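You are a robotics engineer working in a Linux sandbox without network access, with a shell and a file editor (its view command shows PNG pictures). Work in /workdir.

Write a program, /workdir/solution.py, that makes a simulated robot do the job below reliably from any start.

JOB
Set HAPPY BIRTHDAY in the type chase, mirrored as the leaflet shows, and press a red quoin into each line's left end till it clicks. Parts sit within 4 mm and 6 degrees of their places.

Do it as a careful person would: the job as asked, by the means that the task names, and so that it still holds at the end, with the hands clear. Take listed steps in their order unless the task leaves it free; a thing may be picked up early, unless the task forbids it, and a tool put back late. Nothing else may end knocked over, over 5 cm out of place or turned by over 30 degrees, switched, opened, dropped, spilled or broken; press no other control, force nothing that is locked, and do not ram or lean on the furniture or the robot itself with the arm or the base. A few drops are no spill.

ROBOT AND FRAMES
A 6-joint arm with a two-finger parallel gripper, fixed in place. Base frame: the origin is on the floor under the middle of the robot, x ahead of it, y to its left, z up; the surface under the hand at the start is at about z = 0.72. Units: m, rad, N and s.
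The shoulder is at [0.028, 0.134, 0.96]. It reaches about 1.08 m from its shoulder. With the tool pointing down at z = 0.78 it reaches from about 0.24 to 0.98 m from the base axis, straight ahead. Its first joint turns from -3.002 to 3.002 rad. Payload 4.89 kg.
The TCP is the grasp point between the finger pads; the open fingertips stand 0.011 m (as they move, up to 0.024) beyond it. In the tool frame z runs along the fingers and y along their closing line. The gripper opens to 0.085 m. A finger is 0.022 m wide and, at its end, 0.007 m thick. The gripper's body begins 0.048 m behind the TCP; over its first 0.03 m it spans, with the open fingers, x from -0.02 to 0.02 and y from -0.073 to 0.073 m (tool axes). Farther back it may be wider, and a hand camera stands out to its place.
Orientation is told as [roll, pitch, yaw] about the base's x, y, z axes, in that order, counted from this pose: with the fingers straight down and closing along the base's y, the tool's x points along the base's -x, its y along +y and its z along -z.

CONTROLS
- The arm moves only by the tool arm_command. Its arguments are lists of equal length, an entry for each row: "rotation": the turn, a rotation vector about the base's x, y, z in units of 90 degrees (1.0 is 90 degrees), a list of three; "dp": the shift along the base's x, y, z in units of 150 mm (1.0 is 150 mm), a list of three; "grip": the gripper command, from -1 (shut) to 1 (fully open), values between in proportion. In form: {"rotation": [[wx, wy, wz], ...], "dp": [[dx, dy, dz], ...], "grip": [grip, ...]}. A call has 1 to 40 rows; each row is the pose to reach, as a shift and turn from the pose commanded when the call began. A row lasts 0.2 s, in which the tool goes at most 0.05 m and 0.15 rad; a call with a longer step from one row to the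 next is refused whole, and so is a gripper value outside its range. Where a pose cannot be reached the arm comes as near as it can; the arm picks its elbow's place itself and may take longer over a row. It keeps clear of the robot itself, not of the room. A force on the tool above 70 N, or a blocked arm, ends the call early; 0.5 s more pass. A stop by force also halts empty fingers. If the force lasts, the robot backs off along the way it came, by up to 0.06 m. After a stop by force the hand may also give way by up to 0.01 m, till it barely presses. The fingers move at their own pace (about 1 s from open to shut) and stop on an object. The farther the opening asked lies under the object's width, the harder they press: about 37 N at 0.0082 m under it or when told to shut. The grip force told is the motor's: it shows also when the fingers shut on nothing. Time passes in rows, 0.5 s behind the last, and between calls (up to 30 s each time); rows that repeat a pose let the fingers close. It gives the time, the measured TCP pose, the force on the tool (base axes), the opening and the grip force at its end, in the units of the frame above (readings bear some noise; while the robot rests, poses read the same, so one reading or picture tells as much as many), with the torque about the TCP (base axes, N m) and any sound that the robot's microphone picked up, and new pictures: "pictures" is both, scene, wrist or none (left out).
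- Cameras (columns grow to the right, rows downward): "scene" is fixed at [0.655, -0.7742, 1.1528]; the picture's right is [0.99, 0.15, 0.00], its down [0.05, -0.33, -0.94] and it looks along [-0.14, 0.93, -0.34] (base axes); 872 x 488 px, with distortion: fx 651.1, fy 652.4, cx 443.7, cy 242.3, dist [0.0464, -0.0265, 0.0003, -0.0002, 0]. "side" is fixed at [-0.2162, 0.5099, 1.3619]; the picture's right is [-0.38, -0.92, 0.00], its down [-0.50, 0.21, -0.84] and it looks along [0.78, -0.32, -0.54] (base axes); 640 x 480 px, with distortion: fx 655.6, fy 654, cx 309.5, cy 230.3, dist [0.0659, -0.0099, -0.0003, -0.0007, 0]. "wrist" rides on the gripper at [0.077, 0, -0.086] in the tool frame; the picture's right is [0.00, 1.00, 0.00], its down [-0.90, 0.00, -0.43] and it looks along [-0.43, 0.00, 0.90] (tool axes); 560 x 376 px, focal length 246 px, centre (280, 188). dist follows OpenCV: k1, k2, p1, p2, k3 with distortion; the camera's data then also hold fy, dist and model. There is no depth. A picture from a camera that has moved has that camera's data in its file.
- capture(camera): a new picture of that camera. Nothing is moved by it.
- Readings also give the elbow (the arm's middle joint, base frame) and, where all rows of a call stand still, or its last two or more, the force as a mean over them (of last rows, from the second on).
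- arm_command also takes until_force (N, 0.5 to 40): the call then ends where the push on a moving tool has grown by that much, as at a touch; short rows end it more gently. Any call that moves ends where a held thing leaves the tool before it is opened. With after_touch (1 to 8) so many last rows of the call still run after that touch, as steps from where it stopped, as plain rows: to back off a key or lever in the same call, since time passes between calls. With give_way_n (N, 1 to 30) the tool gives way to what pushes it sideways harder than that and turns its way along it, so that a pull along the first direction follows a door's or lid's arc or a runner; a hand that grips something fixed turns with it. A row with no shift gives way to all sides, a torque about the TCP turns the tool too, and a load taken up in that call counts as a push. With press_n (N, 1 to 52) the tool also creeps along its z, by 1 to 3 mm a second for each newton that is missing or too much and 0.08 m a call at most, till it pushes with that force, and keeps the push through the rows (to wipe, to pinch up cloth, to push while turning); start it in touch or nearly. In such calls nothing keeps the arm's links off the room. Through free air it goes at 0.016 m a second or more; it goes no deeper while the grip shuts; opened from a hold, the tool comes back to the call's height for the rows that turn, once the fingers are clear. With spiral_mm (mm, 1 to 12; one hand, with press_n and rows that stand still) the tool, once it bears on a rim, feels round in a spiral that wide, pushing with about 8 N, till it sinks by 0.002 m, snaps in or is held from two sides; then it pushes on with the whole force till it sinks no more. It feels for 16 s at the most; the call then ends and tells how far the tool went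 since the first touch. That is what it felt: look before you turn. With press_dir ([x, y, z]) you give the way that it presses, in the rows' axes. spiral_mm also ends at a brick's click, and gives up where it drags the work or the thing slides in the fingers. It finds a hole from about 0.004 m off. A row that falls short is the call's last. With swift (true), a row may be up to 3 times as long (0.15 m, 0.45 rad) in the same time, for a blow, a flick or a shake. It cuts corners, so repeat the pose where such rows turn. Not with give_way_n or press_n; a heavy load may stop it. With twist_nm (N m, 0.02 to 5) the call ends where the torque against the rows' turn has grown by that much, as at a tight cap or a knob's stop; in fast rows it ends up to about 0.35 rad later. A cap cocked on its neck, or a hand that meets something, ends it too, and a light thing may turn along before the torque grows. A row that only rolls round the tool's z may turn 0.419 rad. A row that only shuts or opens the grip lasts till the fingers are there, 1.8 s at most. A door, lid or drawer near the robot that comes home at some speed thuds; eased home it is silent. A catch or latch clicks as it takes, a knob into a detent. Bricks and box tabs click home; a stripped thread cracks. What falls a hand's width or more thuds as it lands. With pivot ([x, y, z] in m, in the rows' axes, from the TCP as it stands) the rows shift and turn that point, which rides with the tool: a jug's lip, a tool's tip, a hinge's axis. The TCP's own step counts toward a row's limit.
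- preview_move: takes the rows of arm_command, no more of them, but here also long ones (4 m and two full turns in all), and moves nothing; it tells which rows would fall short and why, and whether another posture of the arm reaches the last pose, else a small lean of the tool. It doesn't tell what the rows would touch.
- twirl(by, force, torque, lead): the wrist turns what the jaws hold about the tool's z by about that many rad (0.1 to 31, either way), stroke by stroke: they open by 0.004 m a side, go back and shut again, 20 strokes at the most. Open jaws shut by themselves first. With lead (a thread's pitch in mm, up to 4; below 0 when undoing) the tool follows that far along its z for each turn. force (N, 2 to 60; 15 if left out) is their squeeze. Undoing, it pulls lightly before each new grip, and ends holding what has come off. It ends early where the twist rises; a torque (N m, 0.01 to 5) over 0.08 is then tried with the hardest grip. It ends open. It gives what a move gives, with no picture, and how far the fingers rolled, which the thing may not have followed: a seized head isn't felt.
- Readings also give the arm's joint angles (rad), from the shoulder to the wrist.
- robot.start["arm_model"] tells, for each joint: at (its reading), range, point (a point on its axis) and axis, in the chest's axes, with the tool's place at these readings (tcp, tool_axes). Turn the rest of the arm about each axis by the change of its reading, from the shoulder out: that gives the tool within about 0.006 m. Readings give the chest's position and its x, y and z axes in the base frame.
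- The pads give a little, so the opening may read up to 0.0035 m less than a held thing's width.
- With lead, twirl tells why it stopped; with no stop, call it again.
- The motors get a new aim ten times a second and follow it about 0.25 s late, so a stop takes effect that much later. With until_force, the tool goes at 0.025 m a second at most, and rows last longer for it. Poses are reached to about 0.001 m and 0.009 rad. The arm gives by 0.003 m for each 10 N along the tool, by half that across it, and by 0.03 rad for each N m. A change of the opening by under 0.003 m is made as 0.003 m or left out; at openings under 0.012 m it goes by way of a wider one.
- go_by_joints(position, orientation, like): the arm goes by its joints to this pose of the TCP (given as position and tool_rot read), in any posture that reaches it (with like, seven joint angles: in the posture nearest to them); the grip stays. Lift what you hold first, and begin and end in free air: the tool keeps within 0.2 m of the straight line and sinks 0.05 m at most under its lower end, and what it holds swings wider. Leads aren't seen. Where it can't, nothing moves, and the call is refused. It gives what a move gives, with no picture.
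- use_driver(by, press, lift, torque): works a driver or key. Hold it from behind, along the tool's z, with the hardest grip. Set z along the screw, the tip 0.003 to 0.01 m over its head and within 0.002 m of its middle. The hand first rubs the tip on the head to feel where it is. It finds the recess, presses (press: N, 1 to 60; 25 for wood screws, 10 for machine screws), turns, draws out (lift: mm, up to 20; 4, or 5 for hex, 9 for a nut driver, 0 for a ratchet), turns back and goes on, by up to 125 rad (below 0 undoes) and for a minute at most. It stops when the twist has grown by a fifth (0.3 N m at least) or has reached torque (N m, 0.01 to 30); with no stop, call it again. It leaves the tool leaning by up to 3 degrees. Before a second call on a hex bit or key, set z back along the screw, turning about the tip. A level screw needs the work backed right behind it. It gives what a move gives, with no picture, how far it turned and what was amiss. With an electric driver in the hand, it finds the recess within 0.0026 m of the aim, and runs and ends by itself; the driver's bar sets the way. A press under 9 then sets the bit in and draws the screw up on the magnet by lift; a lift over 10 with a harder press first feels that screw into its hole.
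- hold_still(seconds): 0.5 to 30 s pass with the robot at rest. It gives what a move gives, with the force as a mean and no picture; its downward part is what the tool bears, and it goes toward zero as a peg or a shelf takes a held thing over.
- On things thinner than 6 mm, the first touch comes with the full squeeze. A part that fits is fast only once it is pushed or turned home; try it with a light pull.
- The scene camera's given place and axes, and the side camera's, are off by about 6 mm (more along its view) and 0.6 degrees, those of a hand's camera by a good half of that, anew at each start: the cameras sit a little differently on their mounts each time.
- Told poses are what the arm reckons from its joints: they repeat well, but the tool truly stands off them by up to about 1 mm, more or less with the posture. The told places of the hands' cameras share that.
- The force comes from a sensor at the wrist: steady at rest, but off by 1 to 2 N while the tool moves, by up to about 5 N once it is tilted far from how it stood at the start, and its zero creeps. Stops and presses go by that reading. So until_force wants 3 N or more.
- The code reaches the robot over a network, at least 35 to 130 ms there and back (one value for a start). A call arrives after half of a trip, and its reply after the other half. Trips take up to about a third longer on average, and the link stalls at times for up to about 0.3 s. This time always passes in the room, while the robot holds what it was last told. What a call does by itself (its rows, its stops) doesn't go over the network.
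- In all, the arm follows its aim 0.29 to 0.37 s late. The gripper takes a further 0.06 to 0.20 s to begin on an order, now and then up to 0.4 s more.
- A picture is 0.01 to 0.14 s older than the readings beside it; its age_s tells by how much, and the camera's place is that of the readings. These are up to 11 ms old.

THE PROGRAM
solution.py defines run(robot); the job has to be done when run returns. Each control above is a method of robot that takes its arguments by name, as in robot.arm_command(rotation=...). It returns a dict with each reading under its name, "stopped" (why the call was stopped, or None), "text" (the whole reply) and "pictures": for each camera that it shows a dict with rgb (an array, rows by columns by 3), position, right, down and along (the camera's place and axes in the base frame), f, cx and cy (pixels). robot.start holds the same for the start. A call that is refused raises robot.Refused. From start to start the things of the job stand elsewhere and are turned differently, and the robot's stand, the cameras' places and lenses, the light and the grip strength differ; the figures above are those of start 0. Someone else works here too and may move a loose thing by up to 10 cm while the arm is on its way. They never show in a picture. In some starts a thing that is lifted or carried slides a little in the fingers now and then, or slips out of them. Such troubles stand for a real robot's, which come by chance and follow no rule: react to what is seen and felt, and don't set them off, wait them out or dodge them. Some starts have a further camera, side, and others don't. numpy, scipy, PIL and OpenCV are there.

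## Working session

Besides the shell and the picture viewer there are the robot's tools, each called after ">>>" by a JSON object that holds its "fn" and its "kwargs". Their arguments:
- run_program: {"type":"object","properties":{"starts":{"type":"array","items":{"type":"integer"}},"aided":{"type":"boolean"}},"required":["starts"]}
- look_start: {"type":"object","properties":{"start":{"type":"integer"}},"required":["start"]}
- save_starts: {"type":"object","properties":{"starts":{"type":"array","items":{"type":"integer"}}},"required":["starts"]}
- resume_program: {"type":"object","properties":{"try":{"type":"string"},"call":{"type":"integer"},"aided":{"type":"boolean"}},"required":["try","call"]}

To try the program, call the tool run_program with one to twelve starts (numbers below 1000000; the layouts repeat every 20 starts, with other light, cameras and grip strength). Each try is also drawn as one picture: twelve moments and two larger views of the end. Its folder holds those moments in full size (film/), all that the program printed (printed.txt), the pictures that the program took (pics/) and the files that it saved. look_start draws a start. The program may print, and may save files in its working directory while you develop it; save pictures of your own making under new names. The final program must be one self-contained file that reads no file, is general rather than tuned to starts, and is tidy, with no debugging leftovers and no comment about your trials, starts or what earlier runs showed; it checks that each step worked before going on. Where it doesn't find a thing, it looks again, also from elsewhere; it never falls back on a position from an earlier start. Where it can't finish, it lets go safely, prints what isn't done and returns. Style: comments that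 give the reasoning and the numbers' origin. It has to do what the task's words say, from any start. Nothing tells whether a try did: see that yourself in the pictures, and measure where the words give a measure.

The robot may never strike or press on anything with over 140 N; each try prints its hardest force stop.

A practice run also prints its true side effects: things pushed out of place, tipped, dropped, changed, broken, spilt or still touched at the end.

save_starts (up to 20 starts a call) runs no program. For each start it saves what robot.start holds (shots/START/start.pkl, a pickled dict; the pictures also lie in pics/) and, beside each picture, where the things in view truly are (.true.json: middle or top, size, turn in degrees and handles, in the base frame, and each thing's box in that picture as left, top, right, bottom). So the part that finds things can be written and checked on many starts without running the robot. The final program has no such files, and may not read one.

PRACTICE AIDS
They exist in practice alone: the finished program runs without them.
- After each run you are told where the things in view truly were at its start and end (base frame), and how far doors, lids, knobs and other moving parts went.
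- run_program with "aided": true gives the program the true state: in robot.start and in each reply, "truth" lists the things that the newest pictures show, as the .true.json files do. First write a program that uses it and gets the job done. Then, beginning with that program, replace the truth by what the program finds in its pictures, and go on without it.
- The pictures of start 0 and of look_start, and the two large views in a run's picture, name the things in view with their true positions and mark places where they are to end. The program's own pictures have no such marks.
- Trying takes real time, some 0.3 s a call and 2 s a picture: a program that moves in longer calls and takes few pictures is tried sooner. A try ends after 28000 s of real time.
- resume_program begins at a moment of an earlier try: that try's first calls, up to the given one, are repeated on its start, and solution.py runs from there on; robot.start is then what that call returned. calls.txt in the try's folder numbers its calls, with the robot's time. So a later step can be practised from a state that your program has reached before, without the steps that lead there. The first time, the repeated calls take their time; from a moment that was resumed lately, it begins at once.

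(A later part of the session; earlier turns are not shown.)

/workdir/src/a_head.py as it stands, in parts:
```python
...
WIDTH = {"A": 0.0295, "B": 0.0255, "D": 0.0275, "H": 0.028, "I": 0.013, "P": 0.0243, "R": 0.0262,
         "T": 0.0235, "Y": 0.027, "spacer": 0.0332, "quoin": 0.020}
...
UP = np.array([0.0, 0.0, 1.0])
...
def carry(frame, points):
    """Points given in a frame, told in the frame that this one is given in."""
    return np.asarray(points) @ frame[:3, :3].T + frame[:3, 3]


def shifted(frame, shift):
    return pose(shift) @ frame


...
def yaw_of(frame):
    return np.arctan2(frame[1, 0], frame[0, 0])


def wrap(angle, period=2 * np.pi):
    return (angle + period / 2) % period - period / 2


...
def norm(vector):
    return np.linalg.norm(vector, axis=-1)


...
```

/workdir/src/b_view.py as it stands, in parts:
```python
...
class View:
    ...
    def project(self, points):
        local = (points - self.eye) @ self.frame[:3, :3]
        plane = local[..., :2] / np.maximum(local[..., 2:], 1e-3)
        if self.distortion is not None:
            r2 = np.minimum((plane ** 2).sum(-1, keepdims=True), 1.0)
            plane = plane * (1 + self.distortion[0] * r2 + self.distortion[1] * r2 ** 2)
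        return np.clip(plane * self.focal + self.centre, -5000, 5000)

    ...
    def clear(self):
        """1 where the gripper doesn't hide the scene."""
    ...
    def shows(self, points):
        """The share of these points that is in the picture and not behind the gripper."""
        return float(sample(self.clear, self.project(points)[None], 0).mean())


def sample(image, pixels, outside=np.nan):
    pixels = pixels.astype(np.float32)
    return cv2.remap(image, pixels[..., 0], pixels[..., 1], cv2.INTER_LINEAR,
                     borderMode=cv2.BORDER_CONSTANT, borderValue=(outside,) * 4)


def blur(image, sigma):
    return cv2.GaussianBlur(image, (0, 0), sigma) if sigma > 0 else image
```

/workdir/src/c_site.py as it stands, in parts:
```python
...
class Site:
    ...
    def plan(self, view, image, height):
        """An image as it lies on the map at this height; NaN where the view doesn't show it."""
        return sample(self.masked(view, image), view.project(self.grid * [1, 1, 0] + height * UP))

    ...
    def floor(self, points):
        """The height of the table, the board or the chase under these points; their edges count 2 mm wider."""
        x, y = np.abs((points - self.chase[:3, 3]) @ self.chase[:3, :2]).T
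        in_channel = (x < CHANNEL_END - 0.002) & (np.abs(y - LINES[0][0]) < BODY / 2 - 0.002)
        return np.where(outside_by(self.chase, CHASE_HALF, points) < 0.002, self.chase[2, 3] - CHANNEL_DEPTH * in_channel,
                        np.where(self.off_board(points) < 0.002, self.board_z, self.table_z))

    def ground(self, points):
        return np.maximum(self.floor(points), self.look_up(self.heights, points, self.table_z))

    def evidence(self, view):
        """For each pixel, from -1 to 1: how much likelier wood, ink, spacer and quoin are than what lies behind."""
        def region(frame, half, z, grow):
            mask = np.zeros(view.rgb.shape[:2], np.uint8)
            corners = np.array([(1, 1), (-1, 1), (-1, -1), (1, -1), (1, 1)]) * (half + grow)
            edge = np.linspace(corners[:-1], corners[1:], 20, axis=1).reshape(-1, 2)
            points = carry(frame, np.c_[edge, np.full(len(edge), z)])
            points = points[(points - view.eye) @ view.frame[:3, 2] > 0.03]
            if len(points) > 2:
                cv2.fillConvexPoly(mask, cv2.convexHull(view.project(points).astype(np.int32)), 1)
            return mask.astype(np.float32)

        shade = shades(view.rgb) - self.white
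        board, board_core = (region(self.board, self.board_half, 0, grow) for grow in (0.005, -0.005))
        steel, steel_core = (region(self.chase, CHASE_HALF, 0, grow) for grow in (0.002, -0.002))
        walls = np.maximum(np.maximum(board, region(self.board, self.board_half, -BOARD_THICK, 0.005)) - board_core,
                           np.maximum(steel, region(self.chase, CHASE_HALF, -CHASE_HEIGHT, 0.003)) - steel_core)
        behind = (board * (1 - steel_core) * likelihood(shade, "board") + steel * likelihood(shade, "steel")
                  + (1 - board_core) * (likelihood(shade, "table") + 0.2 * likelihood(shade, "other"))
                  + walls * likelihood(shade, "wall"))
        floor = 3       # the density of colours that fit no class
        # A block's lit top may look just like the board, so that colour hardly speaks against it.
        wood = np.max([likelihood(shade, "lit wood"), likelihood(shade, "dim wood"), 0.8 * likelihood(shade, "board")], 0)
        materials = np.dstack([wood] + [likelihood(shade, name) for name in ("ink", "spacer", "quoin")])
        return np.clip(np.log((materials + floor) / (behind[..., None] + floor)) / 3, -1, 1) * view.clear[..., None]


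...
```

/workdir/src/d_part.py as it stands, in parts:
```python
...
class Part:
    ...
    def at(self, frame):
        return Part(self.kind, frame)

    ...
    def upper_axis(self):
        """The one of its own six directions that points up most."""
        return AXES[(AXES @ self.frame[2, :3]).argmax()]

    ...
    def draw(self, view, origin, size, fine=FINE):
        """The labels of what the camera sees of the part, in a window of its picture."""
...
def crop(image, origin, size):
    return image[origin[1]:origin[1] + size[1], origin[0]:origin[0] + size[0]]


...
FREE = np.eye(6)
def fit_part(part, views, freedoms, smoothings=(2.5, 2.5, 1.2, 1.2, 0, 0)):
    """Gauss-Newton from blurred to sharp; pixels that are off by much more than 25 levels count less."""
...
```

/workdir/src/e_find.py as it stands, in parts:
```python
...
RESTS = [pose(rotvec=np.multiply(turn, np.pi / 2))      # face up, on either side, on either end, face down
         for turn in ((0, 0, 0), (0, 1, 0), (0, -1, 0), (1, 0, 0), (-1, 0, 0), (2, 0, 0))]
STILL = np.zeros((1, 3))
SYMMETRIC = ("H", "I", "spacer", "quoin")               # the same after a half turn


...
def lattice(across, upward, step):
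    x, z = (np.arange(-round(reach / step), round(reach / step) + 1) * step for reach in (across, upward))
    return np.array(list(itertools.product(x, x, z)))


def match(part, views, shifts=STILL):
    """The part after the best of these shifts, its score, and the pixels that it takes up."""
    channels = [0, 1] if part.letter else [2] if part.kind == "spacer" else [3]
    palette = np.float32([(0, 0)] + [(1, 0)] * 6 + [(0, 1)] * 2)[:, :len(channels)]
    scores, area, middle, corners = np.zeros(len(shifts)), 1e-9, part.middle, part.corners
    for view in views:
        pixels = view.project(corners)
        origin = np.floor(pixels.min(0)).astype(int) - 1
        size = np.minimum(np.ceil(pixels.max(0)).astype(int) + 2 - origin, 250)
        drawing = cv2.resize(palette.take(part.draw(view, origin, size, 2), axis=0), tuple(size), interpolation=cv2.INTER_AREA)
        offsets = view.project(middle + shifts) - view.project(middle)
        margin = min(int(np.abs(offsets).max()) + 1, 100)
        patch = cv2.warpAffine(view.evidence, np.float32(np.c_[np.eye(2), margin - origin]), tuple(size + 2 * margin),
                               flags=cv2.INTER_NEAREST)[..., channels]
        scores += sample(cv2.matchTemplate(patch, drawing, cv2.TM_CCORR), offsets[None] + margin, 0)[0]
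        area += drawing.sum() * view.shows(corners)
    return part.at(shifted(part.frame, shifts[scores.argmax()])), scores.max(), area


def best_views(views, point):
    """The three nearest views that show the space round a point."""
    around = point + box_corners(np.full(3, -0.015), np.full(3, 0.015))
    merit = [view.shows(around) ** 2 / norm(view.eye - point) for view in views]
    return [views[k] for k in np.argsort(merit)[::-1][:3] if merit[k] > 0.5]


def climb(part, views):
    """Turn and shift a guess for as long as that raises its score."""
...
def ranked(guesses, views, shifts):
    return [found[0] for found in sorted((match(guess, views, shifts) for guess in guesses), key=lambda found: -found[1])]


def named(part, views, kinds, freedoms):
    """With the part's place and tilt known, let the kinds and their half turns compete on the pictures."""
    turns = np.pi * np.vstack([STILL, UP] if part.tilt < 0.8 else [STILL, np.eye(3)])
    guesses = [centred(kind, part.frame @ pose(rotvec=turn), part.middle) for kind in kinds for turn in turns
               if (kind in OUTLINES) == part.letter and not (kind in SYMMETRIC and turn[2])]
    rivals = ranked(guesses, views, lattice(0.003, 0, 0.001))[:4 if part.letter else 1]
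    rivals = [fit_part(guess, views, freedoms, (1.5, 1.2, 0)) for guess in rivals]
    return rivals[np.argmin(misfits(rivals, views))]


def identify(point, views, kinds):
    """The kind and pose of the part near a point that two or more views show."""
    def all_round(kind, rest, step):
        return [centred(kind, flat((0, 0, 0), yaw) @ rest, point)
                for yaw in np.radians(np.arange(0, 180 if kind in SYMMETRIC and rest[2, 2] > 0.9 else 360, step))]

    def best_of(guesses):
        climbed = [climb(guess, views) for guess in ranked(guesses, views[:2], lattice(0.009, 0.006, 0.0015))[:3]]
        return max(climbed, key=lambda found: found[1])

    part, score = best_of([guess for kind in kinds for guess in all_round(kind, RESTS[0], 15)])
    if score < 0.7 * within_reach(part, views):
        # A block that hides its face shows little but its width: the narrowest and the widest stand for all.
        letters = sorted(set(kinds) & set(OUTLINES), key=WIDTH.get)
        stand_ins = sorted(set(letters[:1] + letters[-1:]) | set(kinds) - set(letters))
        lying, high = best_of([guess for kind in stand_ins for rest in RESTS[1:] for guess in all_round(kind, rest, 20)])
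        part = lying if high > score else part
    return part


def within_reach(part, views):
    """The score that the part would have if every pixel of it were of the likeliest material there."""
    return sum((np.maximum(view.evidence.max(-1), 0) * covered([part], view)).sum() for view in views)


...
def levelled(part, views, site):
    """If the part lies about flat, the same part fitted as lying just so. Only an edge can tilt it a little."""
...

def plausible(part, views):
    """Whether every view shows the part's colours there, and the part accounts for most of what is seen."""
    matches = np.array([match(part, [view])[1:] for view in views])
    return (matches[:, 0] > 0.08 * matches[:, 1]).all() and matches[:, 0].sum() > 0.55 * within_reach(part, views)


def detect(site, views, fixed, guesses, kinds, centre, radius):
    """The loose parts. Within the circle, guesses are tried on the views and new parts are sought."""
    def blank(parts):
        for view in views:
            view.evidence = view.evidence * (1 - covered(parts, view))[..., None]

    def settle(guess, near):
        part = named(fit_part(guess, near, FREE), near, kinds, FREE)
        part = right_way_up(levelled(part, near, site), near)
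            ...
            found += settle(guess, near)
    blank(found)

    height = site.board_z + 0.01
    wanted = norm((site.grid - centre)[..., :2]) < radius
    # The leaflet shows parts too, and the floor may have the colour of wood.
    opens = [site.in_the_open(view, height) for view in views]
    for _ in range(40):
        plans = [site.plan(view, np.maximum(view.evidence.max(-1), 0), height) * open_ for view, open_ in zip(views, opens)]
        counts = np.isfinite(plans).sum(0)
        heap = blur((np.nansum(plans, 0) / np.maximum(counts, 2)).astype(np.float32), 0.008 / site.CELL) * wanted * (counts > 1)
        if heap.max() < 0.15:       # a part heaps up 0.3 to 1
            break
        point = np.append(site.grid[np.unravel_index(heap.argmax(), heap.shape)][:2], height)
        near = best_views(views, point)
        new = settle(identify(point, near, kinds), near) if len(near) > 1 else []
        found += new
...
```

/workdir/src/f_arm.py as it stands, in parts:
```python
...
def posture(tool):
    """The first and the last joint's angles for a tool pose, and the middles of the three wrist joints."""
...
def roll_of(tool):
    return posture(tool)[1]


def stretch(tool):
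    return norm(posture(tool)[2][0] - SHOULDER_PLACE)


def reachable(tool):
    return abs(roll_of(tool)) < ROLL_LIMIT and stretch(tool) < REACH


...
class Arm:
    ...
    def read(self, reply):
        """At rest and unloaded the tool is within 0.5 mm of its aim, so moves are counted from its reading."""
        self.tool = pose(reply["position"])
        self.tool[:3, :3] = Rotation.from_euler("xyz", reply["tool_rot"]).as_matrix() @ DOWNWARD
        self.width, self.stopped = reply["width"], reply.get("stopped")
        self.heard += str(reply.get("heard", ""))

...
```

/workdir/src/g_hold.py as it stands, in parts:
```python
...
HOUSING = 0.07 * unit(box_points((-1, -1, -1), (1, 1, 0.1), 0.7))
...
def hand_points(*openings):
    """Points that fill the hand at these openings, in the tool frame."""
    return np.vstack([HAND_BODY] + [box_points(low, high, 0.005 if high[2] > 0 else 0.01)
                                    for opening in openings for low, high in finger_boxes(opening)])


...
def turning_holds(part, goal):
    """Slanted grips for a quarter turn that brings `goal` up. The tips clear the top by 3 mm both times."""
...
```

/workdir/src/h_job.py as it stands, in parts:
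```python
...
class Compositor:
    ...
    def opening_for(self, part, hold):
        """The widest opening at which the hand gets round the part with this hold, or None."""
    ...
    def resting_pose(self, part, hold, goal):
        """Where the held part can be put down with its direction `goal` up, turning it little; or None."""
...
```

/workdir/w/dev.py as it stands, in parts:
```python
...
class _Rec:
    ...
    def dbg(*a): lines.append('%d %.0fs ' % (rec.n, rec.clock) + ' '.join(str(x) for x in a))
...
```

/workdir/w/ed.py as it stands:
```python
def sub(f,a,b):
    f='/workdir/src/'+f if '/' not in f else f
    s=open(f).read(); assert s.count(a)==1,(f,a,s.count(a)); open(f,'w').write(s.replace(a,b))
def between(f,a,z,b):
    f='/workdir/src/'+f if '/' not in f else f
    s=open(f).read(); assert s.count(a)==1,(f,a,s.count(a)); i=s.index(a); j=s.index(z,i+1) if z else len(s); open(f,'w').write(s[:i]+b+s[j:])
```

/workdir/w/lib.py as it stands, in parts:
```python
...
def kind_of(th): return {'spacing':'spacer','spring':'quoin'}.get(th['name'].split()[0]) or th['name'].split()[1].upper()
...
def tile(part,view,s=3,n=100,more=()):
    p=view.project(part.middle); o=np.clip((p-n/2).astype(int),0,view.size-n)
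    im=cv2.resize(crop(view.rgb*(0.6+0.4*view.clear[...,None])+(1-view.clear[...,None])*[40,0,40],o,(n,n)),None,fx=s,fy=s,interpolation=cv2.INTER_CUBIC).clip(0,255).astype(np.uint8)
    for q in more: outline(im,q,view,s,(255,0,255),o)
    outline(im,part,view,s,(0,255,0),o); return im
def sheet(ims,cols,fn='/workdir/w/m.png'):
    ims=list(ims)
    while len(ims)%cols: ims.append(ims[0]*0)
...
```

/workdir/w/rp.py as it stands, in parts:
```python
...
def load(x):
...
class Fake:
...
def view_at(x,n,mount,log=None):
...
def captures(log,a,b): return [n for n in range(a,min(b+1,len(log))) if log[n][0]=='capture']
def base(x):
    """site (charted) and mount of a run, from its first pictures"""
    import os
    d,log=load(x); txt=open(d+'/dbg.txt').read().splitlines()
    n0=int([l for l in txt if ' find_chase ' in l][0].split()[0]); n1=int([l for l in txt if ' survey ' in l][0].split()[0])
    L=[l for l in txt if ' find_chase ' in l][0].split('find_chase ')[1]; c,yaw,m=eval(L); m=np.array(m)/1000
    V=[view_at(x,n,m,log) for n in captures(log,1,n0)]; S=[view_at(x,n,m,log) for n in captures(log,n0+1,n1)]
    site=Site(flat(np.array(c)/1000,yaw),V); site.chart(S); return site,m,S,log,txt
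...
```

```bash
cd /workdir/runs; tail -qn1 011_*/dbg.txt; grep -h " pick (True" 01*/dbg.txt | sed 's/.*, \([0-9.]*\))$/\1/' | sort | uniq -c | tr '\n' ';'; echo; grep -v -E "track_chase|inspect|seat|slide " 011_start227/dbg.txt | sed -n '/^2[2-9][0-9] /,$p' | cut -c1-150 | head -60
```

```text
771 913s real 1448 cpu 72
635 732s real 1181 cpu 140
752 895s real 1383 cpu 88
342 413s real 645 cpu 62
778 937s real 1476 cpu 87
      1 19.9;      7 23.2;      1 24.5;      1 29.5;      1 33.3;      1 34.0;     24 35.8;    128 36.0;     11 36.1;
229 294s leave ('Y', [-0.5, -0.2], np.float64(0.0))
237 301s look_again ('spacer[518, 720, 738] yaw-16 tilt0', 'spacer[515, 720, 736] yaw-17 tilt7*')
244 310s pick (True, 'spacer[515, 720, 736] yaw-17 tilt7', [0.0, 0.0, 35.1], 34.0)
263 334s leave ('spacer', [-0.8, 0.1], np.float64(0.8))
269 339s look_again ('B[720, 441, 739] yaw101 tilt0', 'B[720, 441, 739] yaw101 tilt0*')
276 348s pick (True, 'B[720, 441, 739] yaw101 tilt0', [0.0, 0.0, 35.1], 36.1)
288 365s leave ('B', [0.3, 0.5], np.float64(0.1))
294 370s look_again ('I[152, 510, 739] yaw167 tilt0', 'I[152, 510, 739] yaw167 tilt0*')
301 379s pick (True, 'I[152, 510, 739] yaw-13 tilt0', [-6.0, 0.0, 35.1], 36.1)
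313 395s leave ('I', [0.1, -0.0], np.float64(-0.3))
319 400s look_again ('R[816, 430, 736] yaw22 tilt19', 'R[816, 429, 737] yaw22 tilt18*')
326 409s pick (True, 'R[816, 429, 737] yaw22 tilt18', [0.0, 0.0, 35.1], 36.1)
338 424s leave ('R', [0.3, -0.1], np.float64(0.3))
344 429s look_again ('A[96, 677, 731] yaw167 tilt66', 'T[101, 676, 731] yaw19 tilt90*')
344 429s PRINT T: moving it to get a grip for setting
351 438s pick (True, 'T[101, 676, 731] yaw19 tilt90*', [21.1, 0.0, 5.0], 36.1)
358 448s put_down T[294, 617, 740] yaw19 tilt90
364 452s PRINT T: not where it was; looking round
376 466s look_again ('T[294, 617, 740] yaw19 tilt90', None)
382 474s look_again ('Y[205, 382, 730] yaw-82 tilt0', 'Y[205, 382, 730] yaw-82 tilt0*')
388 479s look_again ('D[142, 603, 739] yaw155 tilt0', 'D[142, 603, 739] yaw154 tilt0*')
394 487s look_again ('A[734, 664, 739] yaw0 tilt0', 'A[734, 664, 739] yaw-0 tilt0*')
443 514s survey (7, ['Y[205, 382, 730] yaw-82 tilt0', 'quoin[200, 622, 739] yaw158 tilt0', 'quoin[646, 694, 739] yaw-1 tilt0', 'H[734, 579, 739] yaw-0
449 542s PRINT T: not where it was; looking round
470 561s look_again ('T[290, 598, 737] yaw176 tilt161', None)
476 573s look_again ('H[734, 579, 739] yaw-0 tilt0', 'H[734, 579, 739] yaw-0 tilt0*')
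482 580s look_again ('Y[205, 382, 730] yaw-82 tilt0', 'Y[206, 382, 730] yaw-82 tilt0*')
488 585s look_again ('D[142, 603, 739] yaw154 tilt0', 'D[142, 603, 739] yaw154 tilt0*')
494 592s look_again ('A[734, 664, 739] yaw0 tilt0', 'A[734, 664, 739] yaw0 tilt0*')
540 618s survey (6, ['Y[205, 382, 730] yaw-82 tilt0', 'quoin[201, 622, 739] yaw158 tilt0', 'quoin[645, 694, 739] yaw-1 tilt0', 'H[734, 579, 739] yaw0 
546 642s look_again ('H[734, 579, 739] yaw0 tilt0', 'H[734, 579, 739] yaw0 tilt0*')
552 648s look_again ('Y[205, 382, 730] yaw-82 tilt0', 'Y[205, 382, 730] yaw-82 tilt0*')
558 653s look_again ('D[142, 603, 739] yaw154 tilt0', 'D[142, 603, 739] yaw154 tilt0*')
564 660s look_again ('A[734, 664, 739] yaw1 tilt0', 'A[734, 664, 739] yaw-0 tilt0*')
610 687s survey (6, ['Y[206, 382, 730] yaw-82 tilt0', 'quoin[200, 622, 739] yaw158 tilt0', 'quoin[646, 694, 739] yaw-1 tilt0', 'H[734, 579, 739] yaw0 
616 711s look_again ('H[734, 579, 739] yaw0 tilt0', 'H[734, 580, 739] yaw-0 tilt0*')
622 717s look_again ('Y[206, 382, 730] yaw-82 tilt0', 'Y[205, 382, 730] yaw-82 tilt0*')
628 722s look_again ('D[142, 603, 739] yaw154 tilt0', 'D[142, 603, 739] yaw154 tilt0*')
634 729s look_again ('A[734, 664, 739] yaw1 tilt0', 'A[734, 664, 739] yaw-0 tilt0*')
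634 729s PRINT Not done: a part wasn't made out. Still to be set: T, H, D, A, Y, quoin, quoin.
635 732s real 1181 cpu 140
```

```bash
cd /workdir/runs && grep -v -E "track_chase|inspect|seat|slide " 011_start231/dbg.txt | sed -n '/^18[0-9] /,$p' | cut -c1-150 | head -40
```

```text
181 232s leave ('P', [0.0, -1.0], np.float64(1.0))
187 237s look_again ('Y[541, 512, 734] yaw8 tilt90', 'P[542, 513, 732] yaw59 tilt90*')
187 237s PRINT P: moving it to get a grip for setting
194 247s pick (True, 'P[542, 513, 732] yaw59 tilt90*', [22.1, 0.0, 10.0], 23.2)
201 256s put_down P[547, 415, 741] yaw59 tilt90
207 261s look_again ('P[547, 415, 741] yaw59 tilt90', 'D[546, 414, 743] yaw127 tilt90*')
207 261s PRINT D: moving it to get a grip for setting
214 271s pick (True, 'D[546, 414, 743] yaw127 tilt90*', [21.1, 0.0, 10.0], 36.0)
221 280s put_down D[606, 356, 743] yaw127 tilt90
227 284s look_again ('D[606, 356, 743] yaw127 tilt90', 'A[608, 356, 744] yaw17 tilt90*')
227 284s PRINT A: moving it to get a grip for setting
234 294s pick (True, 'A[608, 356, 744] yaw17 tilt90*', [22.1, 0.0, 10.0], 23.2)
241 303s put_down A[666, 297, 744] yaw17 tilt90
247 306s look_again ('A[666, 297, 744] yaw17 tilt90', 'P[663, 296, 741] yaw-162 tilt90*')
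247 306s PRINT P: moving it to get a grip for setting
254 315s pick (True, 'P[663, 296, 741] yaw-162 tilt90*', [22.1, 0.0, 10.0], 23.2)
261 324s put_down P[725, 237, 741] yaw-162 tilt90
267 328s look_again ('P[725, 237, 741] yaw-162 tilt90', 'P[726, 236, 741] yaw173 tilt90*')
267 328s PRINT P: moving it to get a grip for setting
274 337s pick (True, 'P[726, 236, 741] yaw173 tilt90*', [22.1, 0.0, 10.0], 23.2)
281 346s put_down P[666, 297, 741] yaw173 tilt90
287 350s look_again ('P[666, 297, 741] yaw173 tilt90', 'P[665, 295, 741] yaw171 tilt90*')
287 350s PRINT P: moving it to get a grip for setting
294 359s pick (True, 'P[665, 295, 741] yaw171 tilt90*', [22.1, 0.0, 10.0], 23.2)
301 369s put_down P[725, 237, 741] yaw171 tilt90
307 372s look_again ('P[725, 237, 741] yaw171 tilt90', 'P[724, 236, 741] yaw-34 tilt90*')
307 372s PRINT P: moving it to get a grip for setting
314 381s pick (True, 'P[724, 236, 741] yaw-34 tilt90*', [22.1, 0.0, 10.0], 23.2)
321 390s put_down P[666, 297, 741] yaw-34 tilt90
327 394s look_again ('P[666, 297, 741] yaw-34 tilt90', 'P[665, 295, 741] yaw172 tilt90*')
327 394s PRINT P: moving it to get a grip for setting
334 402s pick (True, 'P[665, 295, 741] yaw172 tilt90*', [22.1, 0.0, 10.0], 23.2)
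341 412s put_down P[725, 237, 741] yaw172 tilt90
341 412s PRINT Not done: a part couldn't be got into a grip for setting. Still to be set: P, Y, spacer, B, I, R, T, H, D, A, Y, quoin, quoin.
342 413s real 645 cpu 62
```

```bash
cd /workdir/w && cat > qq.py <<'E'
from rp import *
import re,warnings; warnings.simplefilter('ignore')
ims=[]
for x,rs in (('227',[(339,344,(101,676,731)),(359,364,(290,617,740)),(365,376,(290,617,740))]),('231',[(182,187,(542,513,732)),(202,207,(546,414,742)),(222,227,(606,356,742)),(242,247,(666,297,742))])):
    d,log=load(x); txt=open(d+'/dbg.txt').read().splitlines()
    c,yaw,m=eval([l for l in txt if ' find_chase ' in l][0].split('find_chase ')[1]); m=np.array(m)/1000
    for a,b,p in rs:
        for n in captures(log,a,b):
            v=view_at(x,n,m,log); s=110 if b-a<8 else 70
            o=np.clip((v.project(np.array(p)/1000)-s/2).astype(int),0,v.size-s)
            im=cv2.resize(crop(v.rgb,o,(s,s)),(260,260),interpolation=cv2.INTER_CUBIC).clip(0,255).astype(np.uint8); cv2.putText(im,'%s %d'%(x,n),(2,14),0,0.5,(255,255,0)); ims.append(im)
sheet(ims,4)
E
python qq.py
```

```text
(no output)
```

View /workdir/w/m.png

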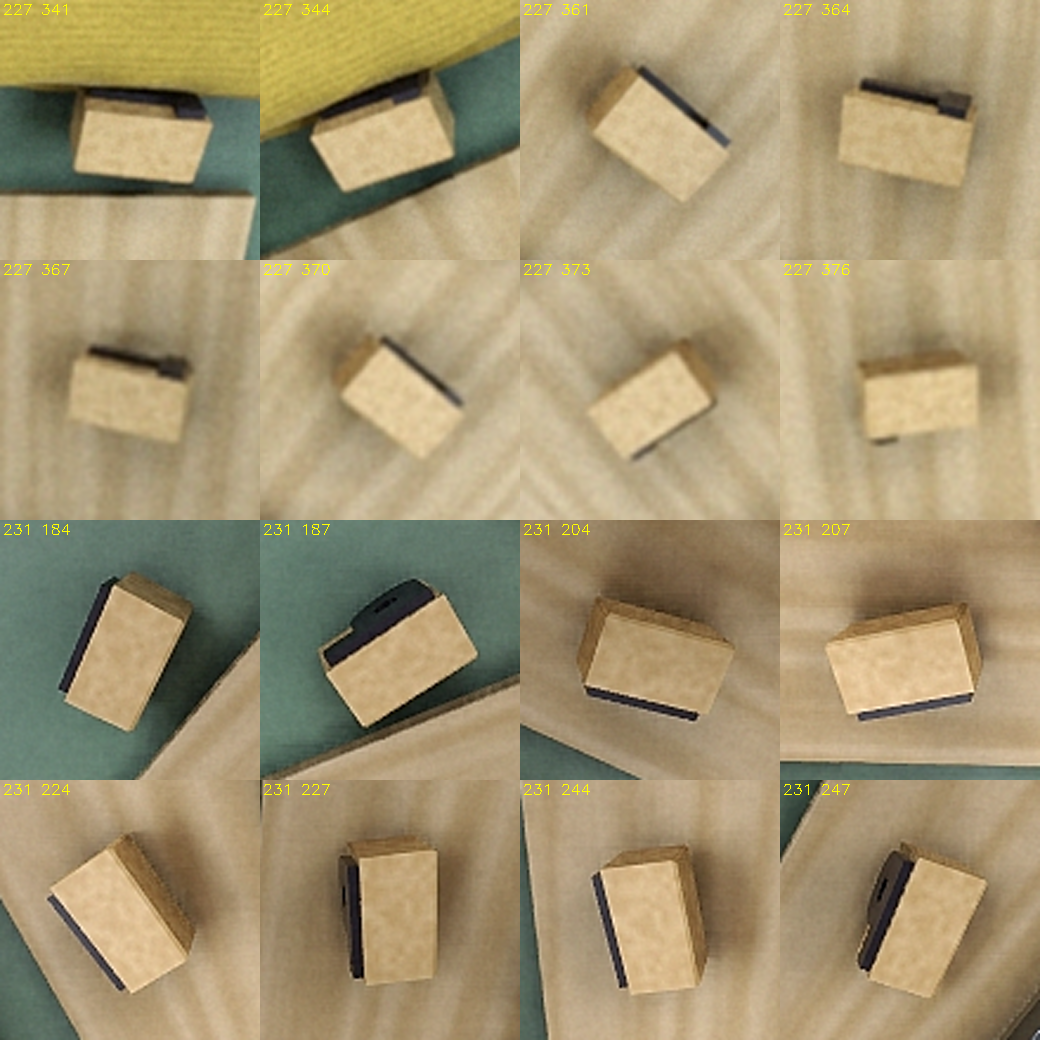

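```bash
cd /workdir/w && cat > qq.py <<'E'
from rp import *
import re,warnings; warnings.simplefilter('ignore')
def desc(p): return '%s%s y%.0f t%.0f up%s'%(p.kind,np.round(p.middle*1000).astype(int).tolist(),np.degrees(yaw_of(p.frame)),np.degrees(p.tilt),p.upper_axis)
site,m,S,log,txt=base('227'); ims=[]
pt=np.array([0.289,0.617,0.739])
for a,b in ((359,364),(365,376),(395,443),(495,540),(565,610)):
    V=[view_at('227',n,m,log) for n in captures(log,a,b)]
    for v in V: v.evidence=site.evidence(v)
    height=site.board_z+0.01
    plans=[site.plan(v,np.maximum(v.evidence.max(-1),0),height) for v in V]; counts=np.isfinite(plans).sum(0)
    heap=blur((np.nansum(plans,0)/np.maximum(counts,2)).astype(np.float32),0.008/site.CELL)*(norm((site.grid-pt)[...,:2])<0.04)
    point=np.append(site.grid[np.unravel_index(heap.argmax(),heap.shape)][:2],height)
    near=best_views(V,point); p=identify(point,near,list('THDAY')+['quoin']); q=named(fit_part(p,near,FREE),near,list('THDAY'),FREE); q=levelled(q,near,site)
    print(a,'heap %.2f'%heap.max(),(point-pt)*1000,desc(p),desc(q),[(round(s/ar,2),round(s/within_reach(q,[v]),2)) for v in near for _,s,ar in [match(q,[v])]],plausible(q,near))
    for v in near[:2]:
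        ims.append(tile(q,v,3,80)); o=np.clip((v.project(q.middle)-40).astype(int),0,v.size-80); e=crop(v.evidence,o,(80,80))
        ims.append(cv2.resize(np.dstack([e[...,0],e[...,1],-e[...,0]]).clip(0,1)*255,None,fx=3,fy=3))
sheet(ims,4)
E
python qq.py
```

```text
359 heap 0.21 [ -1.058 -15.205  -0.4  ] T[291, 615, 738] y173 t155 up[-0. -0. -1.] T[291, 617, 742] y171 t180 up[-0. -0. -1.] [(np.float64(0.04), np.float64(0.28)), (np.float64(0.24), np.float64(0.73))] False
365 heap 0.15 [  1.942 -15.208  -0.4  ] T[293, 602, 725] y174 t160 up[-0. -0. -1.] T[295, 600, 717] y165 t165 up[-0. -0. -1.] [(np.float64(0.03), np.float64(0.34)), (np.float64(0.07), np.float64(0.55)), (np.float64(0.07), np.float64(0.48))] False
395 heap 0.42 [  4.945 -12.211  -0.4  ] T[292, 606, 729] y165 t160 up[-0. -0. -1.] T[288, 601, 730] y167 t117 up[-0. -1. -0.] [(np.float64(0.04), np.float64(0.33)), (np.float64(0.16), np.float64(0.55)), (np.float64(0.19), np.float64(0.47))] False
495 heap 0.40 [ 4.948 -9.211 -0.4  ] T[290, 604, 734] y148 t154 up[-0. -0. -1.] T[297, 608, 721] y139 t139 up[-0. -0. -1.] [(np.float64(0.01), np.float64(0.19)), (np.float64(0.13), np.float64(0.58)), (np.float64(0.17), np.float64(0.5))] False
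565 heap 0.39 [  4.945 -12.211  -0.4  ] T[293, 614, 737] y161 t154 up[-0. -0. -1.] T[300, 620, 720] y156 t158 up[-0. -0. -1.] [(np.float64(-0.02), np.float64(-0.44)), (np.float64(0.09), np.float64(0.46)), (np.float64(0.19), np.float64(0.54))] False
```

View /workdir/w/m.png

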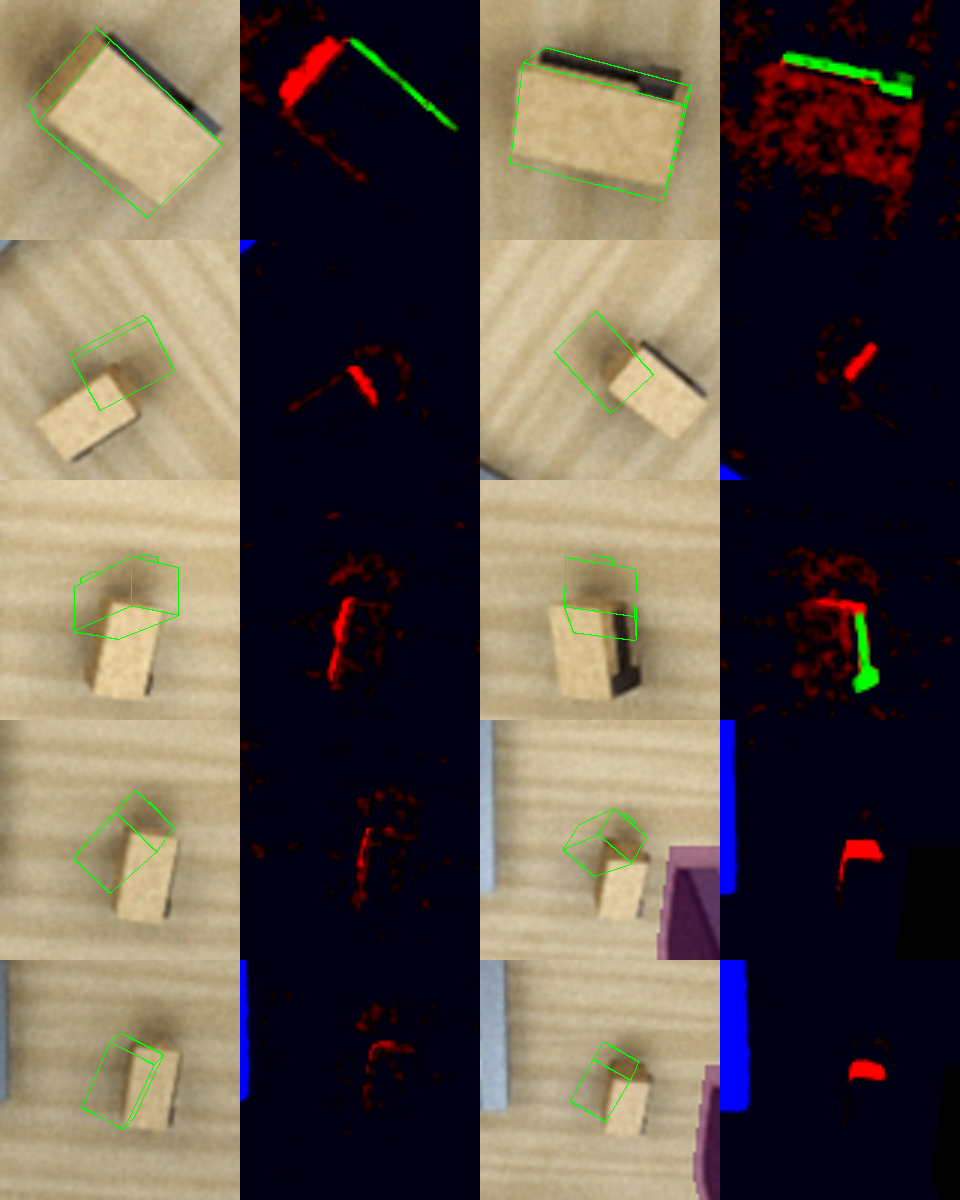

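```bash
cd /workdir/w && cat >> rp.py <<'E'
def desc(p): return '%s%s y%.0f t%.0f up%s'%(p.kind,np.round(p.middle*1000).astype(int).tolist(),np.degrees(yaw_of(p.frame)),np.degrees(p.tilt),p.upper_axis.astype(int).tolist())
def job_of(x):
    import os
    fn='/workdir/w/cache_%s.pkl'%x
    site,m,S,log,txt=base(x); job=Compositor(Fake(x)); job.site=site; job.arm.mount=m
    if not os.path.exists(fn): pickle.dump([(p.kind,p.frame) for p in detect(site,S,[],[],list(WIDTH),site.chase[:3,3],0.7)],open(fn,'wb'))
    job.loose=[Part(*p) for p in pickle.load(open(fn,'rb'))]; return job,log,txt
E
cat > qq.py <<'E'
from rp import *
import warnings; warnings.simplefilter('ignore')
job,log,txt=job_of('231'); site=job.site
part=[p for p in job.loose if p.tilt>1][0]; print(desc(part))
for holds in turning_holds(part,UP):
    for hold in holds:
        tool=part.frame@hold.tool
        pts=hand_points(round(hold.span,3),round(hold.span+0.009,3)); W=carry(tool,pts); cl=W[:,2]-site.ground(W); H=np.vstack([mm+HOUSING for mm in posture(tool)[2]])
        print('tilt %.0f'%np.degrees(np.arccos(-tool[2,2])),'reach',reachable(tool),'%.3f %.2f'%(stretch(tool),roll_of(tool)),'clear %.1f'%(cl.min()*1000),pts[cl.argmin()],'housing %.1f'%((H[:,2]-site.ground(H)).min()*1000),job.opening_for(part,hold),job.resting_pose(part,hold,UP) is not None)
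E
python qq.py
```

```text
Y[541, 512, 734] y-163 t90 up[1, 0, 0]
tilt 45 reach False 0.808 -0.21 clear -10.9 [-0.022 -0.075 -0.046] housing 49.0 None True
tilt 45 reach False 0.808 2.94 clear -10.9 [ 0.022  0.075 -0.046] housing 49.0 None True
tilt 32 reach True 0.749 -0.26 clear 0.8 [-0.022 -0.075 -0.046] housing 108.0 None False
tilt 32 reach True 0.749 2.89 clear 0.8 [ 0.022  0.075 -0.046] housing 108.0 None True
tilt 58 reach False 0.860 -0.15 clear -24.7 [-0.022 -0.075 -0.046] housing 11.0 None True
tilt 58 reach False 0.860 2.99 clear -24.7 [ 0.022  0.075 -0.046] housing 11.0 None True
```

```bash
cd /workdir/w && python - <<'E'
from ed import *
sub('b_view.py','''def blur(image, sigma):''','''def edge_field(image, step):
    """Edges as vectors at twice their direction's angle, so that the contrast's sign drops out.

    The length nears 1 where the image changes by well over `step` from one pixel to the next.
    """
    slope = (cv2.Sobel(image, -1, 1, 0) + 1j * cv2.Sobel(image, -1, 0, 1)) / 8
    field = (slope ** 2).reshape(*image.shape[:2], -1).sum(-1)
    field /= np.abs(field) + step ** 2
    return np.dstack([field.real, field.imag]).astype(np.float32)


def blur(image, sigma):''')
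sub('c_site.py','''        """For each pixel, from -1 to 1: how much likelier wood, ink, spacer and quoin are than what lies behind."""''',
'''        """For each pixel, from -1 to 1: how much likelier wood, ink, spacer and quoin are than what lies behind.

        The last two channels hold the edges, which are all that tells a block's lit side from the board.
        """''')
sub('c_site.py','''        return np.clip(np.log((materials + floor) / (behind[..., None] + floor)) / 3, -1, 1) * view.clear[..., None]
''','''        odds = np.clip(np.log((materials + floor) / (behind[..., None] + floor)) / 3, -1, 1)
        return np.dstack([odds, edge_field(shade, 0.035)]) * view.clear[..., None]      # the grain stays under 0.02
''')
between('e_find.py','def match(part','def best_views','''def match(part, views, shifts=STILL, weights=(1, 1)):
    """The part after the best of these shifts, its score, and the score that a perfect match would have.

    The weights are those of the materials and of the edges.
    """
    material = [0, 1] if part.letter else [2, 2] if part.kind == "spacer" else [3, 3]
    # By label: the share of the body's and of the face's material, and a grey that makes each border an edge.
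    palette = np.float32([(0, 0, 0)] + [(1, 0, 1 + side // 2) for side in range(6)] + [(0, 1, 4)] * 2)
    scores, full, middle, corners = np.zeros(len(shifts)), 1e-9, part.middle, part.corners
    for view in views:
        pixels = view.project(corners)
        origin = np.floor(pixels.min(0)).astype(int) - 3
        size = np.minimum(np.ceil(pixels.max(0)).astype(int) + 4 - origin, 250)
        drawing = cv2.resize(palette.take(part.draw(view, origin, size, 2), axis=0), tuple(size), interpolation=cv2.INTER_AREA)
        drawing = np.dstack([drawing[..., :2], edge_field(drawing[..., 2], 0.2)])
        template = drawing * np.repeat(np.float32(weights), 2)
        offsets = view.project(middle + shifts) - view.project(middle)
        margin = min(int(np.abs(offsets).max()) + 1, 100)
        patch = cv2.warpAffine(view.evidence, np.float32(np.c_[np.eye(2), margin - origin]), tuple(size + 2 * margin),
                               flags=cv2.INTER_NEAREST)[..., material + [4, 5]]
        scores += sample(cv2.matchTemplate(patch, template, cv2.TM_CCORR), offsets[None] + margin, 0)[0]
        full += (template * drawing).sum() * view.shows(corners)
    return part.at(shifted(part.frame, shifts[scores.argmax()])), scores.max(), full


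''')
sub('e_find.py','''    part, score = best_of([guess for kind in kinds for guess in all_round(kind, RESTS[0], 15)])
    if score < 0.7 * within_reach(part, views):''','''    part, score = best_of([guess for kind in kinds for guess in all_round(kind, RESTS[0], 15)], 0.009, 0.006)
    if match(part, views, STILL, MATERIALS)[1] < 0.7 * within_reach(part, views):''')
sub('e_find.py','''    def best_of(guesses):
        climbed = [climb(guess, views) for guess in ranked(guesses, views[:2], lattice(0.009, 0.006, 0.0015))[:3]]''','''    def best_of(guesses, across, upward):
        climbed = [climb(guess, views) for guess in ranked(guesses, views[:2], lattice(across, upward, 0.0015))[:3]]''')
sub('e_find.py','''for guess in all_round(kind, rest, 20)])''','''for guess in all_round(kind, rest, 12)],
                              0.018, 0.009)''')
sub('e_find.py','''STILL = np.zeros((1, 3))
''','''STILL = np.zeros((1, 3))
MATERIALS, EDGES = (1, 0), (0, 1)                       # weights for a match on these alone
''')
sub('e_find.py','np.maximum(view.evidence.max(-1), 0) * covered','np.maximum(view.evidence[..., :4].max(-1), 0) * covered')
sub('e_find.py','site.plan(view, np.maximum(view.evidence.max(-1), 0), height)','site.plan(view, np.maximum(view.evidence[..., :4].max(-1), 0), height)')
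sub('e_find.py','match(part, [view])[1:] for view','match(part, [view], STILL, MATERIALS)[1:] for view')
E
cat > qq.py <<'E'
from rp import *
import re,warnings; warnings.simplefilter('ignore')
ims=[]
for x,rs in (('227',[(359,364,(289,617)),(365,376,(289,617)),(395,443,(289,617)),(495,540,(289,617)),(565,610,(289,617))]),('231',[(202,207,(546,414)),(222,227,(606,356)),(242,247,(666,297))])):
  site,m,S,log,txt=base(x)
  for a,b,pt in rs:
    pt=np.array([*pt,739])/1000
    V=[view_at(x,n,m,log) for n in captures(log,a,b)]
    for v in V: v.evidence=site.evidence(v)
    height=site.board_z+0.01
    plans=[site.plan(v,np.maximum(v.evidence[...,:4].max(-1),0),height) for v in V]; counts=np.isfinite(plans).sum(0)
    heap=blur((np.nansum(plans,0)/np.maximum(counts,2)).astype(np.float32),0.008/site.CELL)*(norm((site.grid-pt)[...,:2])<0.04)
    point=np.append(site.grid[np.unravel_index(heap.argmax(),heap.shape)][:2],height); t=time.time()
    near=best_views(V,point); p=identify(point,near,list('THDAYPI')+['quoin']); q=named(fit_part(p,near,FREE),near,list('THDAYPI'),FREE); q=levelled(q,near,site)
    print(a,'%.1fs heap %.2f'%(time.time()-t,heap.max()),desc(p),desc(q),np.array([(s/ar,s/within_reach(q,[v]),e/f) for v in near for _,s,ar in [match(q,[v],STILL,MATERIALS)] for _,e,f in [match(q,[v],STILL,EDGES)]]).round(2).T.tolist(),plausible(q,near))
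    for v in near[:2]: ims.append(tile(q,v,3,80))
sheet(ims,4)
E
python qq.py
```

```text
359 6.4s heap 0.21 A[292, 617, 737] y6 t98 up[-1, 0, 0] Y[290, 617, 742] y-10 t90 up[1, 0, 0] [[0.03, 0.22], [0.21, 0.67], [0.47, 0.59]] False
365 4.5s heap 0.15 A[292, 617, 738] y6 t98 up[-1, 0, 0] Y[290, 616, 742] y40 t90 up[1, 0, 0] [[-0.04, -0.1, 0.03], [-0.51, -1.07, 0.19], [0.63, 0.65, 0.66]] False
395 4.3s heap 0.42 A[293, 618, 735] y9 t98 up[-1, 0, 0] T[291, 617, 740] y175 t90 up[1, 0, 0] [[0.06, 0.18, 0.15], [0.43, 0.63, 0.52], [0.61, 0.7, 0.68]] False
495 3.7s heap 0.40 A[292, 618, 737] y9 t98 up[-1, 0, 0] T[291, 617, 740] y-178 t90 up[1, 0, 0] [[-0.02, 0.1, 0.2], [-0.35, 0.47, 0.59], [0.59, 0.58, 0.67]] False
565 3.6s heap 0.39 A[294, 618, 736] y6 t104 up[-1, 0, 0] T[291, 617, 740] y174 t90 up[1, 0, 0] [[-0.07, 0.06, 0.21], [-1.32, 0.31, 0.61], [0.61, 0.53, 0.67]] False
202 6.4s heap 0.36 A[546, 414, 741] y60 t90 up[-1, 0, 0] D[546, 414, 743] y-142 t90 up[1, 0, 0] [[0.31, 0.16], [0.81, 0.63], [0.68, 0.74]] True
222 6.4s heap 0.33 A[607, 355, 741] y-126 t90 up[1, 0, 0] A[608, 356, 744] y138 t90 up[1, 0, 0] [[0.1, 0.31], [0.38, 0.79], [0.39, 0.68]] True
242 6.6s heap 0.25 A[663, 296, 740] y-126 t90 up[1, 0, 0] P[663, 296, 741] y-146 t90 up[1, 0, 0] [[0.19, 0.31], [0.67, 0.87], [0.82, 0.84]] True
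```

View /workdir/w/m.png

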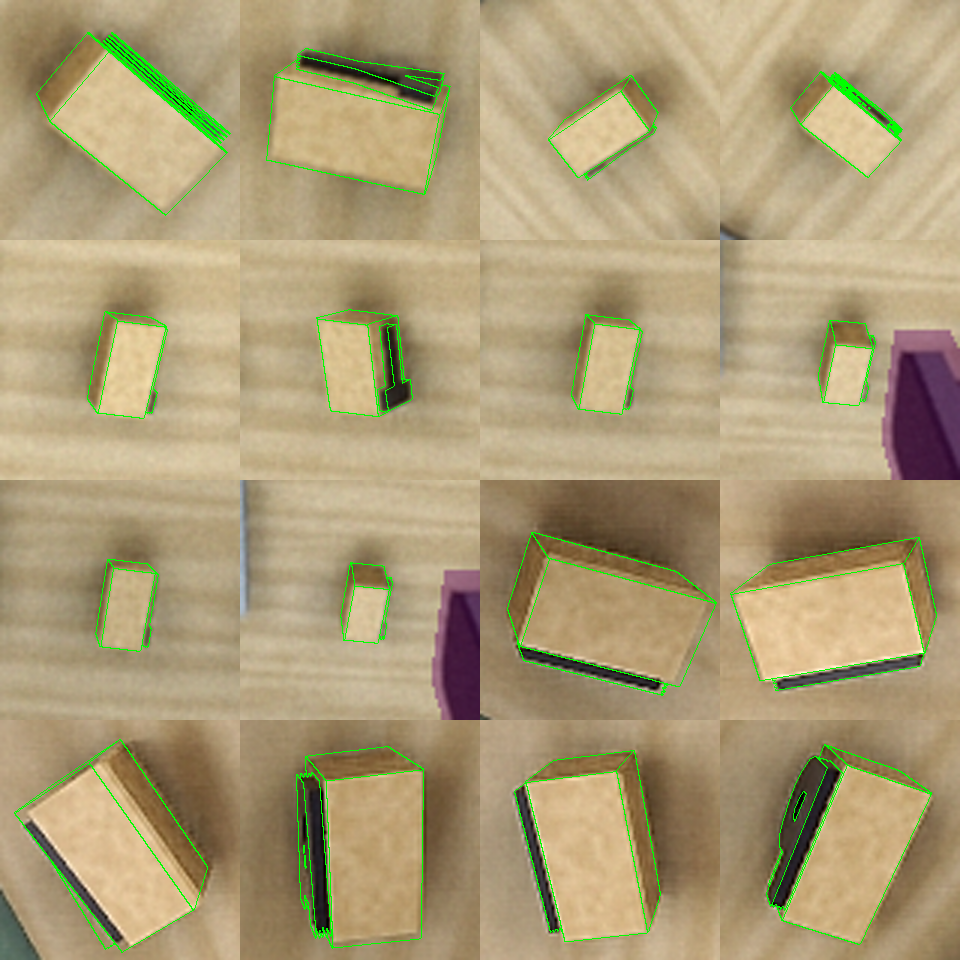

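```bash
cd /workdir/w && python - <<'E'
from ed import *
sub('e_find.py','''    rivals = ranked(guesses, views, lattice(0.003, 0, 0.001))''','''    rivals = ranked(guesses, views, lattice(0.003, 0 if part.upright else 0.003, 0.001))''')
between('e_find.py','def plausible','def detect','''def plausible(part, views):
    """Whether every view shows the part's edges there, and its materials account for most of what is seen."""
    edges, materials = (np.array([match(part, [view], STILL, weights)[1:] for view in views]) for weights in (EDGES, MATERIALS))
    score, area = materials.sum(0)
    return ((edges[:, 0] > 0.15 * edges[:, 1]).all() and edges[:, 0].sum() > 0.3 * edges[:, 1].sum()
            and score > 0.6 * within_reach(part, views) - 0.15 * area)


''')
E
cat > reg.py <<'E'
from rp import *
import json,warnings; warnings.simplefilter('ignore')
def truth(s):
    T=[]
    for f in glob.glob(f'/workdir/shots/{int(s)%20}/**/*.true.json',recursive=True):
        d=json.load(open(f)); d=d if isinstance(d,list) else d.get('things',d)
        for t in d:
            if all(norm(np.subtract(t['centre'],u['centre']))>0.005 for u in T): T.append(t)
    return T
pl=plausible; stats=[]
def spy(part,views):
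    e,m=(np.array([match(part,[v],STILL,w)[1:] for v in views]) for w in (EDGES,MATERIALS)); r=pl(part,views)
    stats.append((part,r,(e[:,0]/e[:,1]).min(),e[:,0].sum()/e[:,1].sum(),m[:,0].sum()/m[:,1].sum(),within_reach(part,views)/m[:,1].sum())); return r
import lib; lib.plausible=spy
for x in sys.argv[1:]:
    site,m,S,log,txt=base(x); t=time.time(); stats.clear()
    P=detect(site,S,[],[],list(WIDTH),site.chase[:3,3],0.7); T=truth(x); out=[]
    for th in T:
        p=min(P,key=lambda p:norm(p.middle[:2]-th['centre'][:2])); d=norm(p.middle[:2]-th['centre'][:2])
        if d>0.006 or p.kind!=kind_of(th) or (th['tilt']<45 and abs(wrap(yaw_of(p.frame)-np.radians(th['yaw']),np.pi if p.kind in SYMMETRIC else 2*np.pi))>0.15): out.append('%s y%d t%d->%s d%.0f'%(kind_of(th),th['yaw'],th['tilt'],desc(p),d*1000))
    A=np.array([s[2:] for s in stats if s[1]])
    print(x,len(P),''.join(sorted(p.kind[0] for p in P)),'%.0fs'%(time.time()-t),'min edge %.2f mean %.2f margin %.2f'%(A[:,0].min(),A[:,1].min(),(A[:,2]-0.6*A[:,3]).min()),out,'REJ',[(desc(s[0]),np.round(s[2:],2).tolist()) for s in stats if not s[1]],flush=True)
E
(python reg.py 202 203 221 222 223 225 > r1.txt 2>&1 &) ; python reg.py 227 228 229 231 235 > r2.txt 2>&1; sleep 45; cat r1.txt r2.txt | cut -c1-700
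```

```text
202 17 AABDHHIPPRTYYqqss 55s min edge 0.60 mean 0.72 margin 0.02 [] REJ [('T[558, 889, 747] y75 t71 up[1, 0, 0]', [-0.08, 0.11, -0.39, 0.3])]
203 17 AABDHHIPPRTYYqqss 58s min edge 0.58 mean 0.67 margin 0.00 [] REJ [('T[1001, 154, 741] y146 t30 up[0, 0, 1]', [0.08, 0.14, -0.15, 0.4]), ('T[993, 138, 744] y-47 t47 up[0, -1, 0]', [0.15, 0.4, -0.25, 0.74])]
221 17 AABDHHIPPRTYYqqss 53s min edge 0.69 mean 0.73 margin 0.03 [] REJ [('spacer[704, 927, 727] y162 t72 up[1, 0, 0]', [-0.0, 0.31, 0.3, 0.69])]
222 17 AABDHHIPPRTYYqqss 56s min edge 0.69 mean 0.75 margin 0.06 [] REJ []
223 17 AABDHHIPPRTYYqqss 82s min edge 0.61 mean 0.69 margin -0.00 [] REJ [('T[1027, 136, 723] y-42 t43 up[0, 0, 1]', [0.04, 0.22, -0.07, 0.7]), ('P[1004, 149, 730] y165 t37 up[0, 0, 1]', [0.1, 0.18, -0.19, 0.57]), ('B[1023, 132, 728] y-51 t42 up[0, 0, 1]', [0.07, 0.31, -0.14, 0.63])]
225 16 AABDHHIPPRTYqqss 48s min edge 0.69 mean 0.70 margin 0.07 ['Y y-55 t0->I[54, 404, 738] y142 t0 up[0, 0, 1] d178'] REJ []
227 17 AABDHHHIPPRYYqqss 65s min edge 0.54 mean 0.56 margin 0.02 ['T y-6 t79->H[99, 676, 734] y132 t90 up[-1, 0, 0] d2'] REJ [('B[748, 870, 722] y-111 t47 up[-1, 0, 0]', [0.34, 0.35, 0.14, 0.67]), ('B[749, 871, 723] y157 t90 up[1, 0, 0]', [0.23, 0.48, 0.05, 0.59]), ('B[732, 857, 735] y-108 t50 up[-1, 0, 0]', [-0.03, 0.31, 0.03, 0.54])]
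228 17 AABDHHIPPRTYYqqss 54s min edge 0.56 mean 0.63 margin 0.02 [] REJ [('T[683, 804, 732] y-156 t33 up[0, 0, 1]', [0.09, 0.28, -0.57, 0.4])]
229 17 AABDHHPPRTTYYqqss 53s min edge 0.60 mean 0.67 margin 0.07 ['spacer y-73 t22->spacer[73, 681, 735] y18 t23 up[0, 0, 1] d1', 'I y5 t90->T[54, 443, 723] y174 t55 up[-1, 0, 0] d3'] REJ []
231 17 AABDHHIPRRTYYqqss 93s min edge 0.68 mean 0.74 margin 0.10 ['P y102 t90->R[542, 512, 733] y-169 t90 up[1, 0, 0] d2'] REJ [('I[1001, 233, 721] y94 t64 up[1, 0, 0]', [0.0, 0.14, -0.17, 0.83]), ('P[973, 232, 747] y-54 t102 up[-1, 0, 0]', [0.1, 0.28, -0.42, 0.38]), ('I[967, 249, 733] y-52 t118 up[-1, 0, 0]', [0.07, 0.19, -0.02, 0.76])]
235 17 AABDHHIPPRTYYqqss 61s min edge 0.59 mean 0.74 margin 0.06 [] REJ []
```

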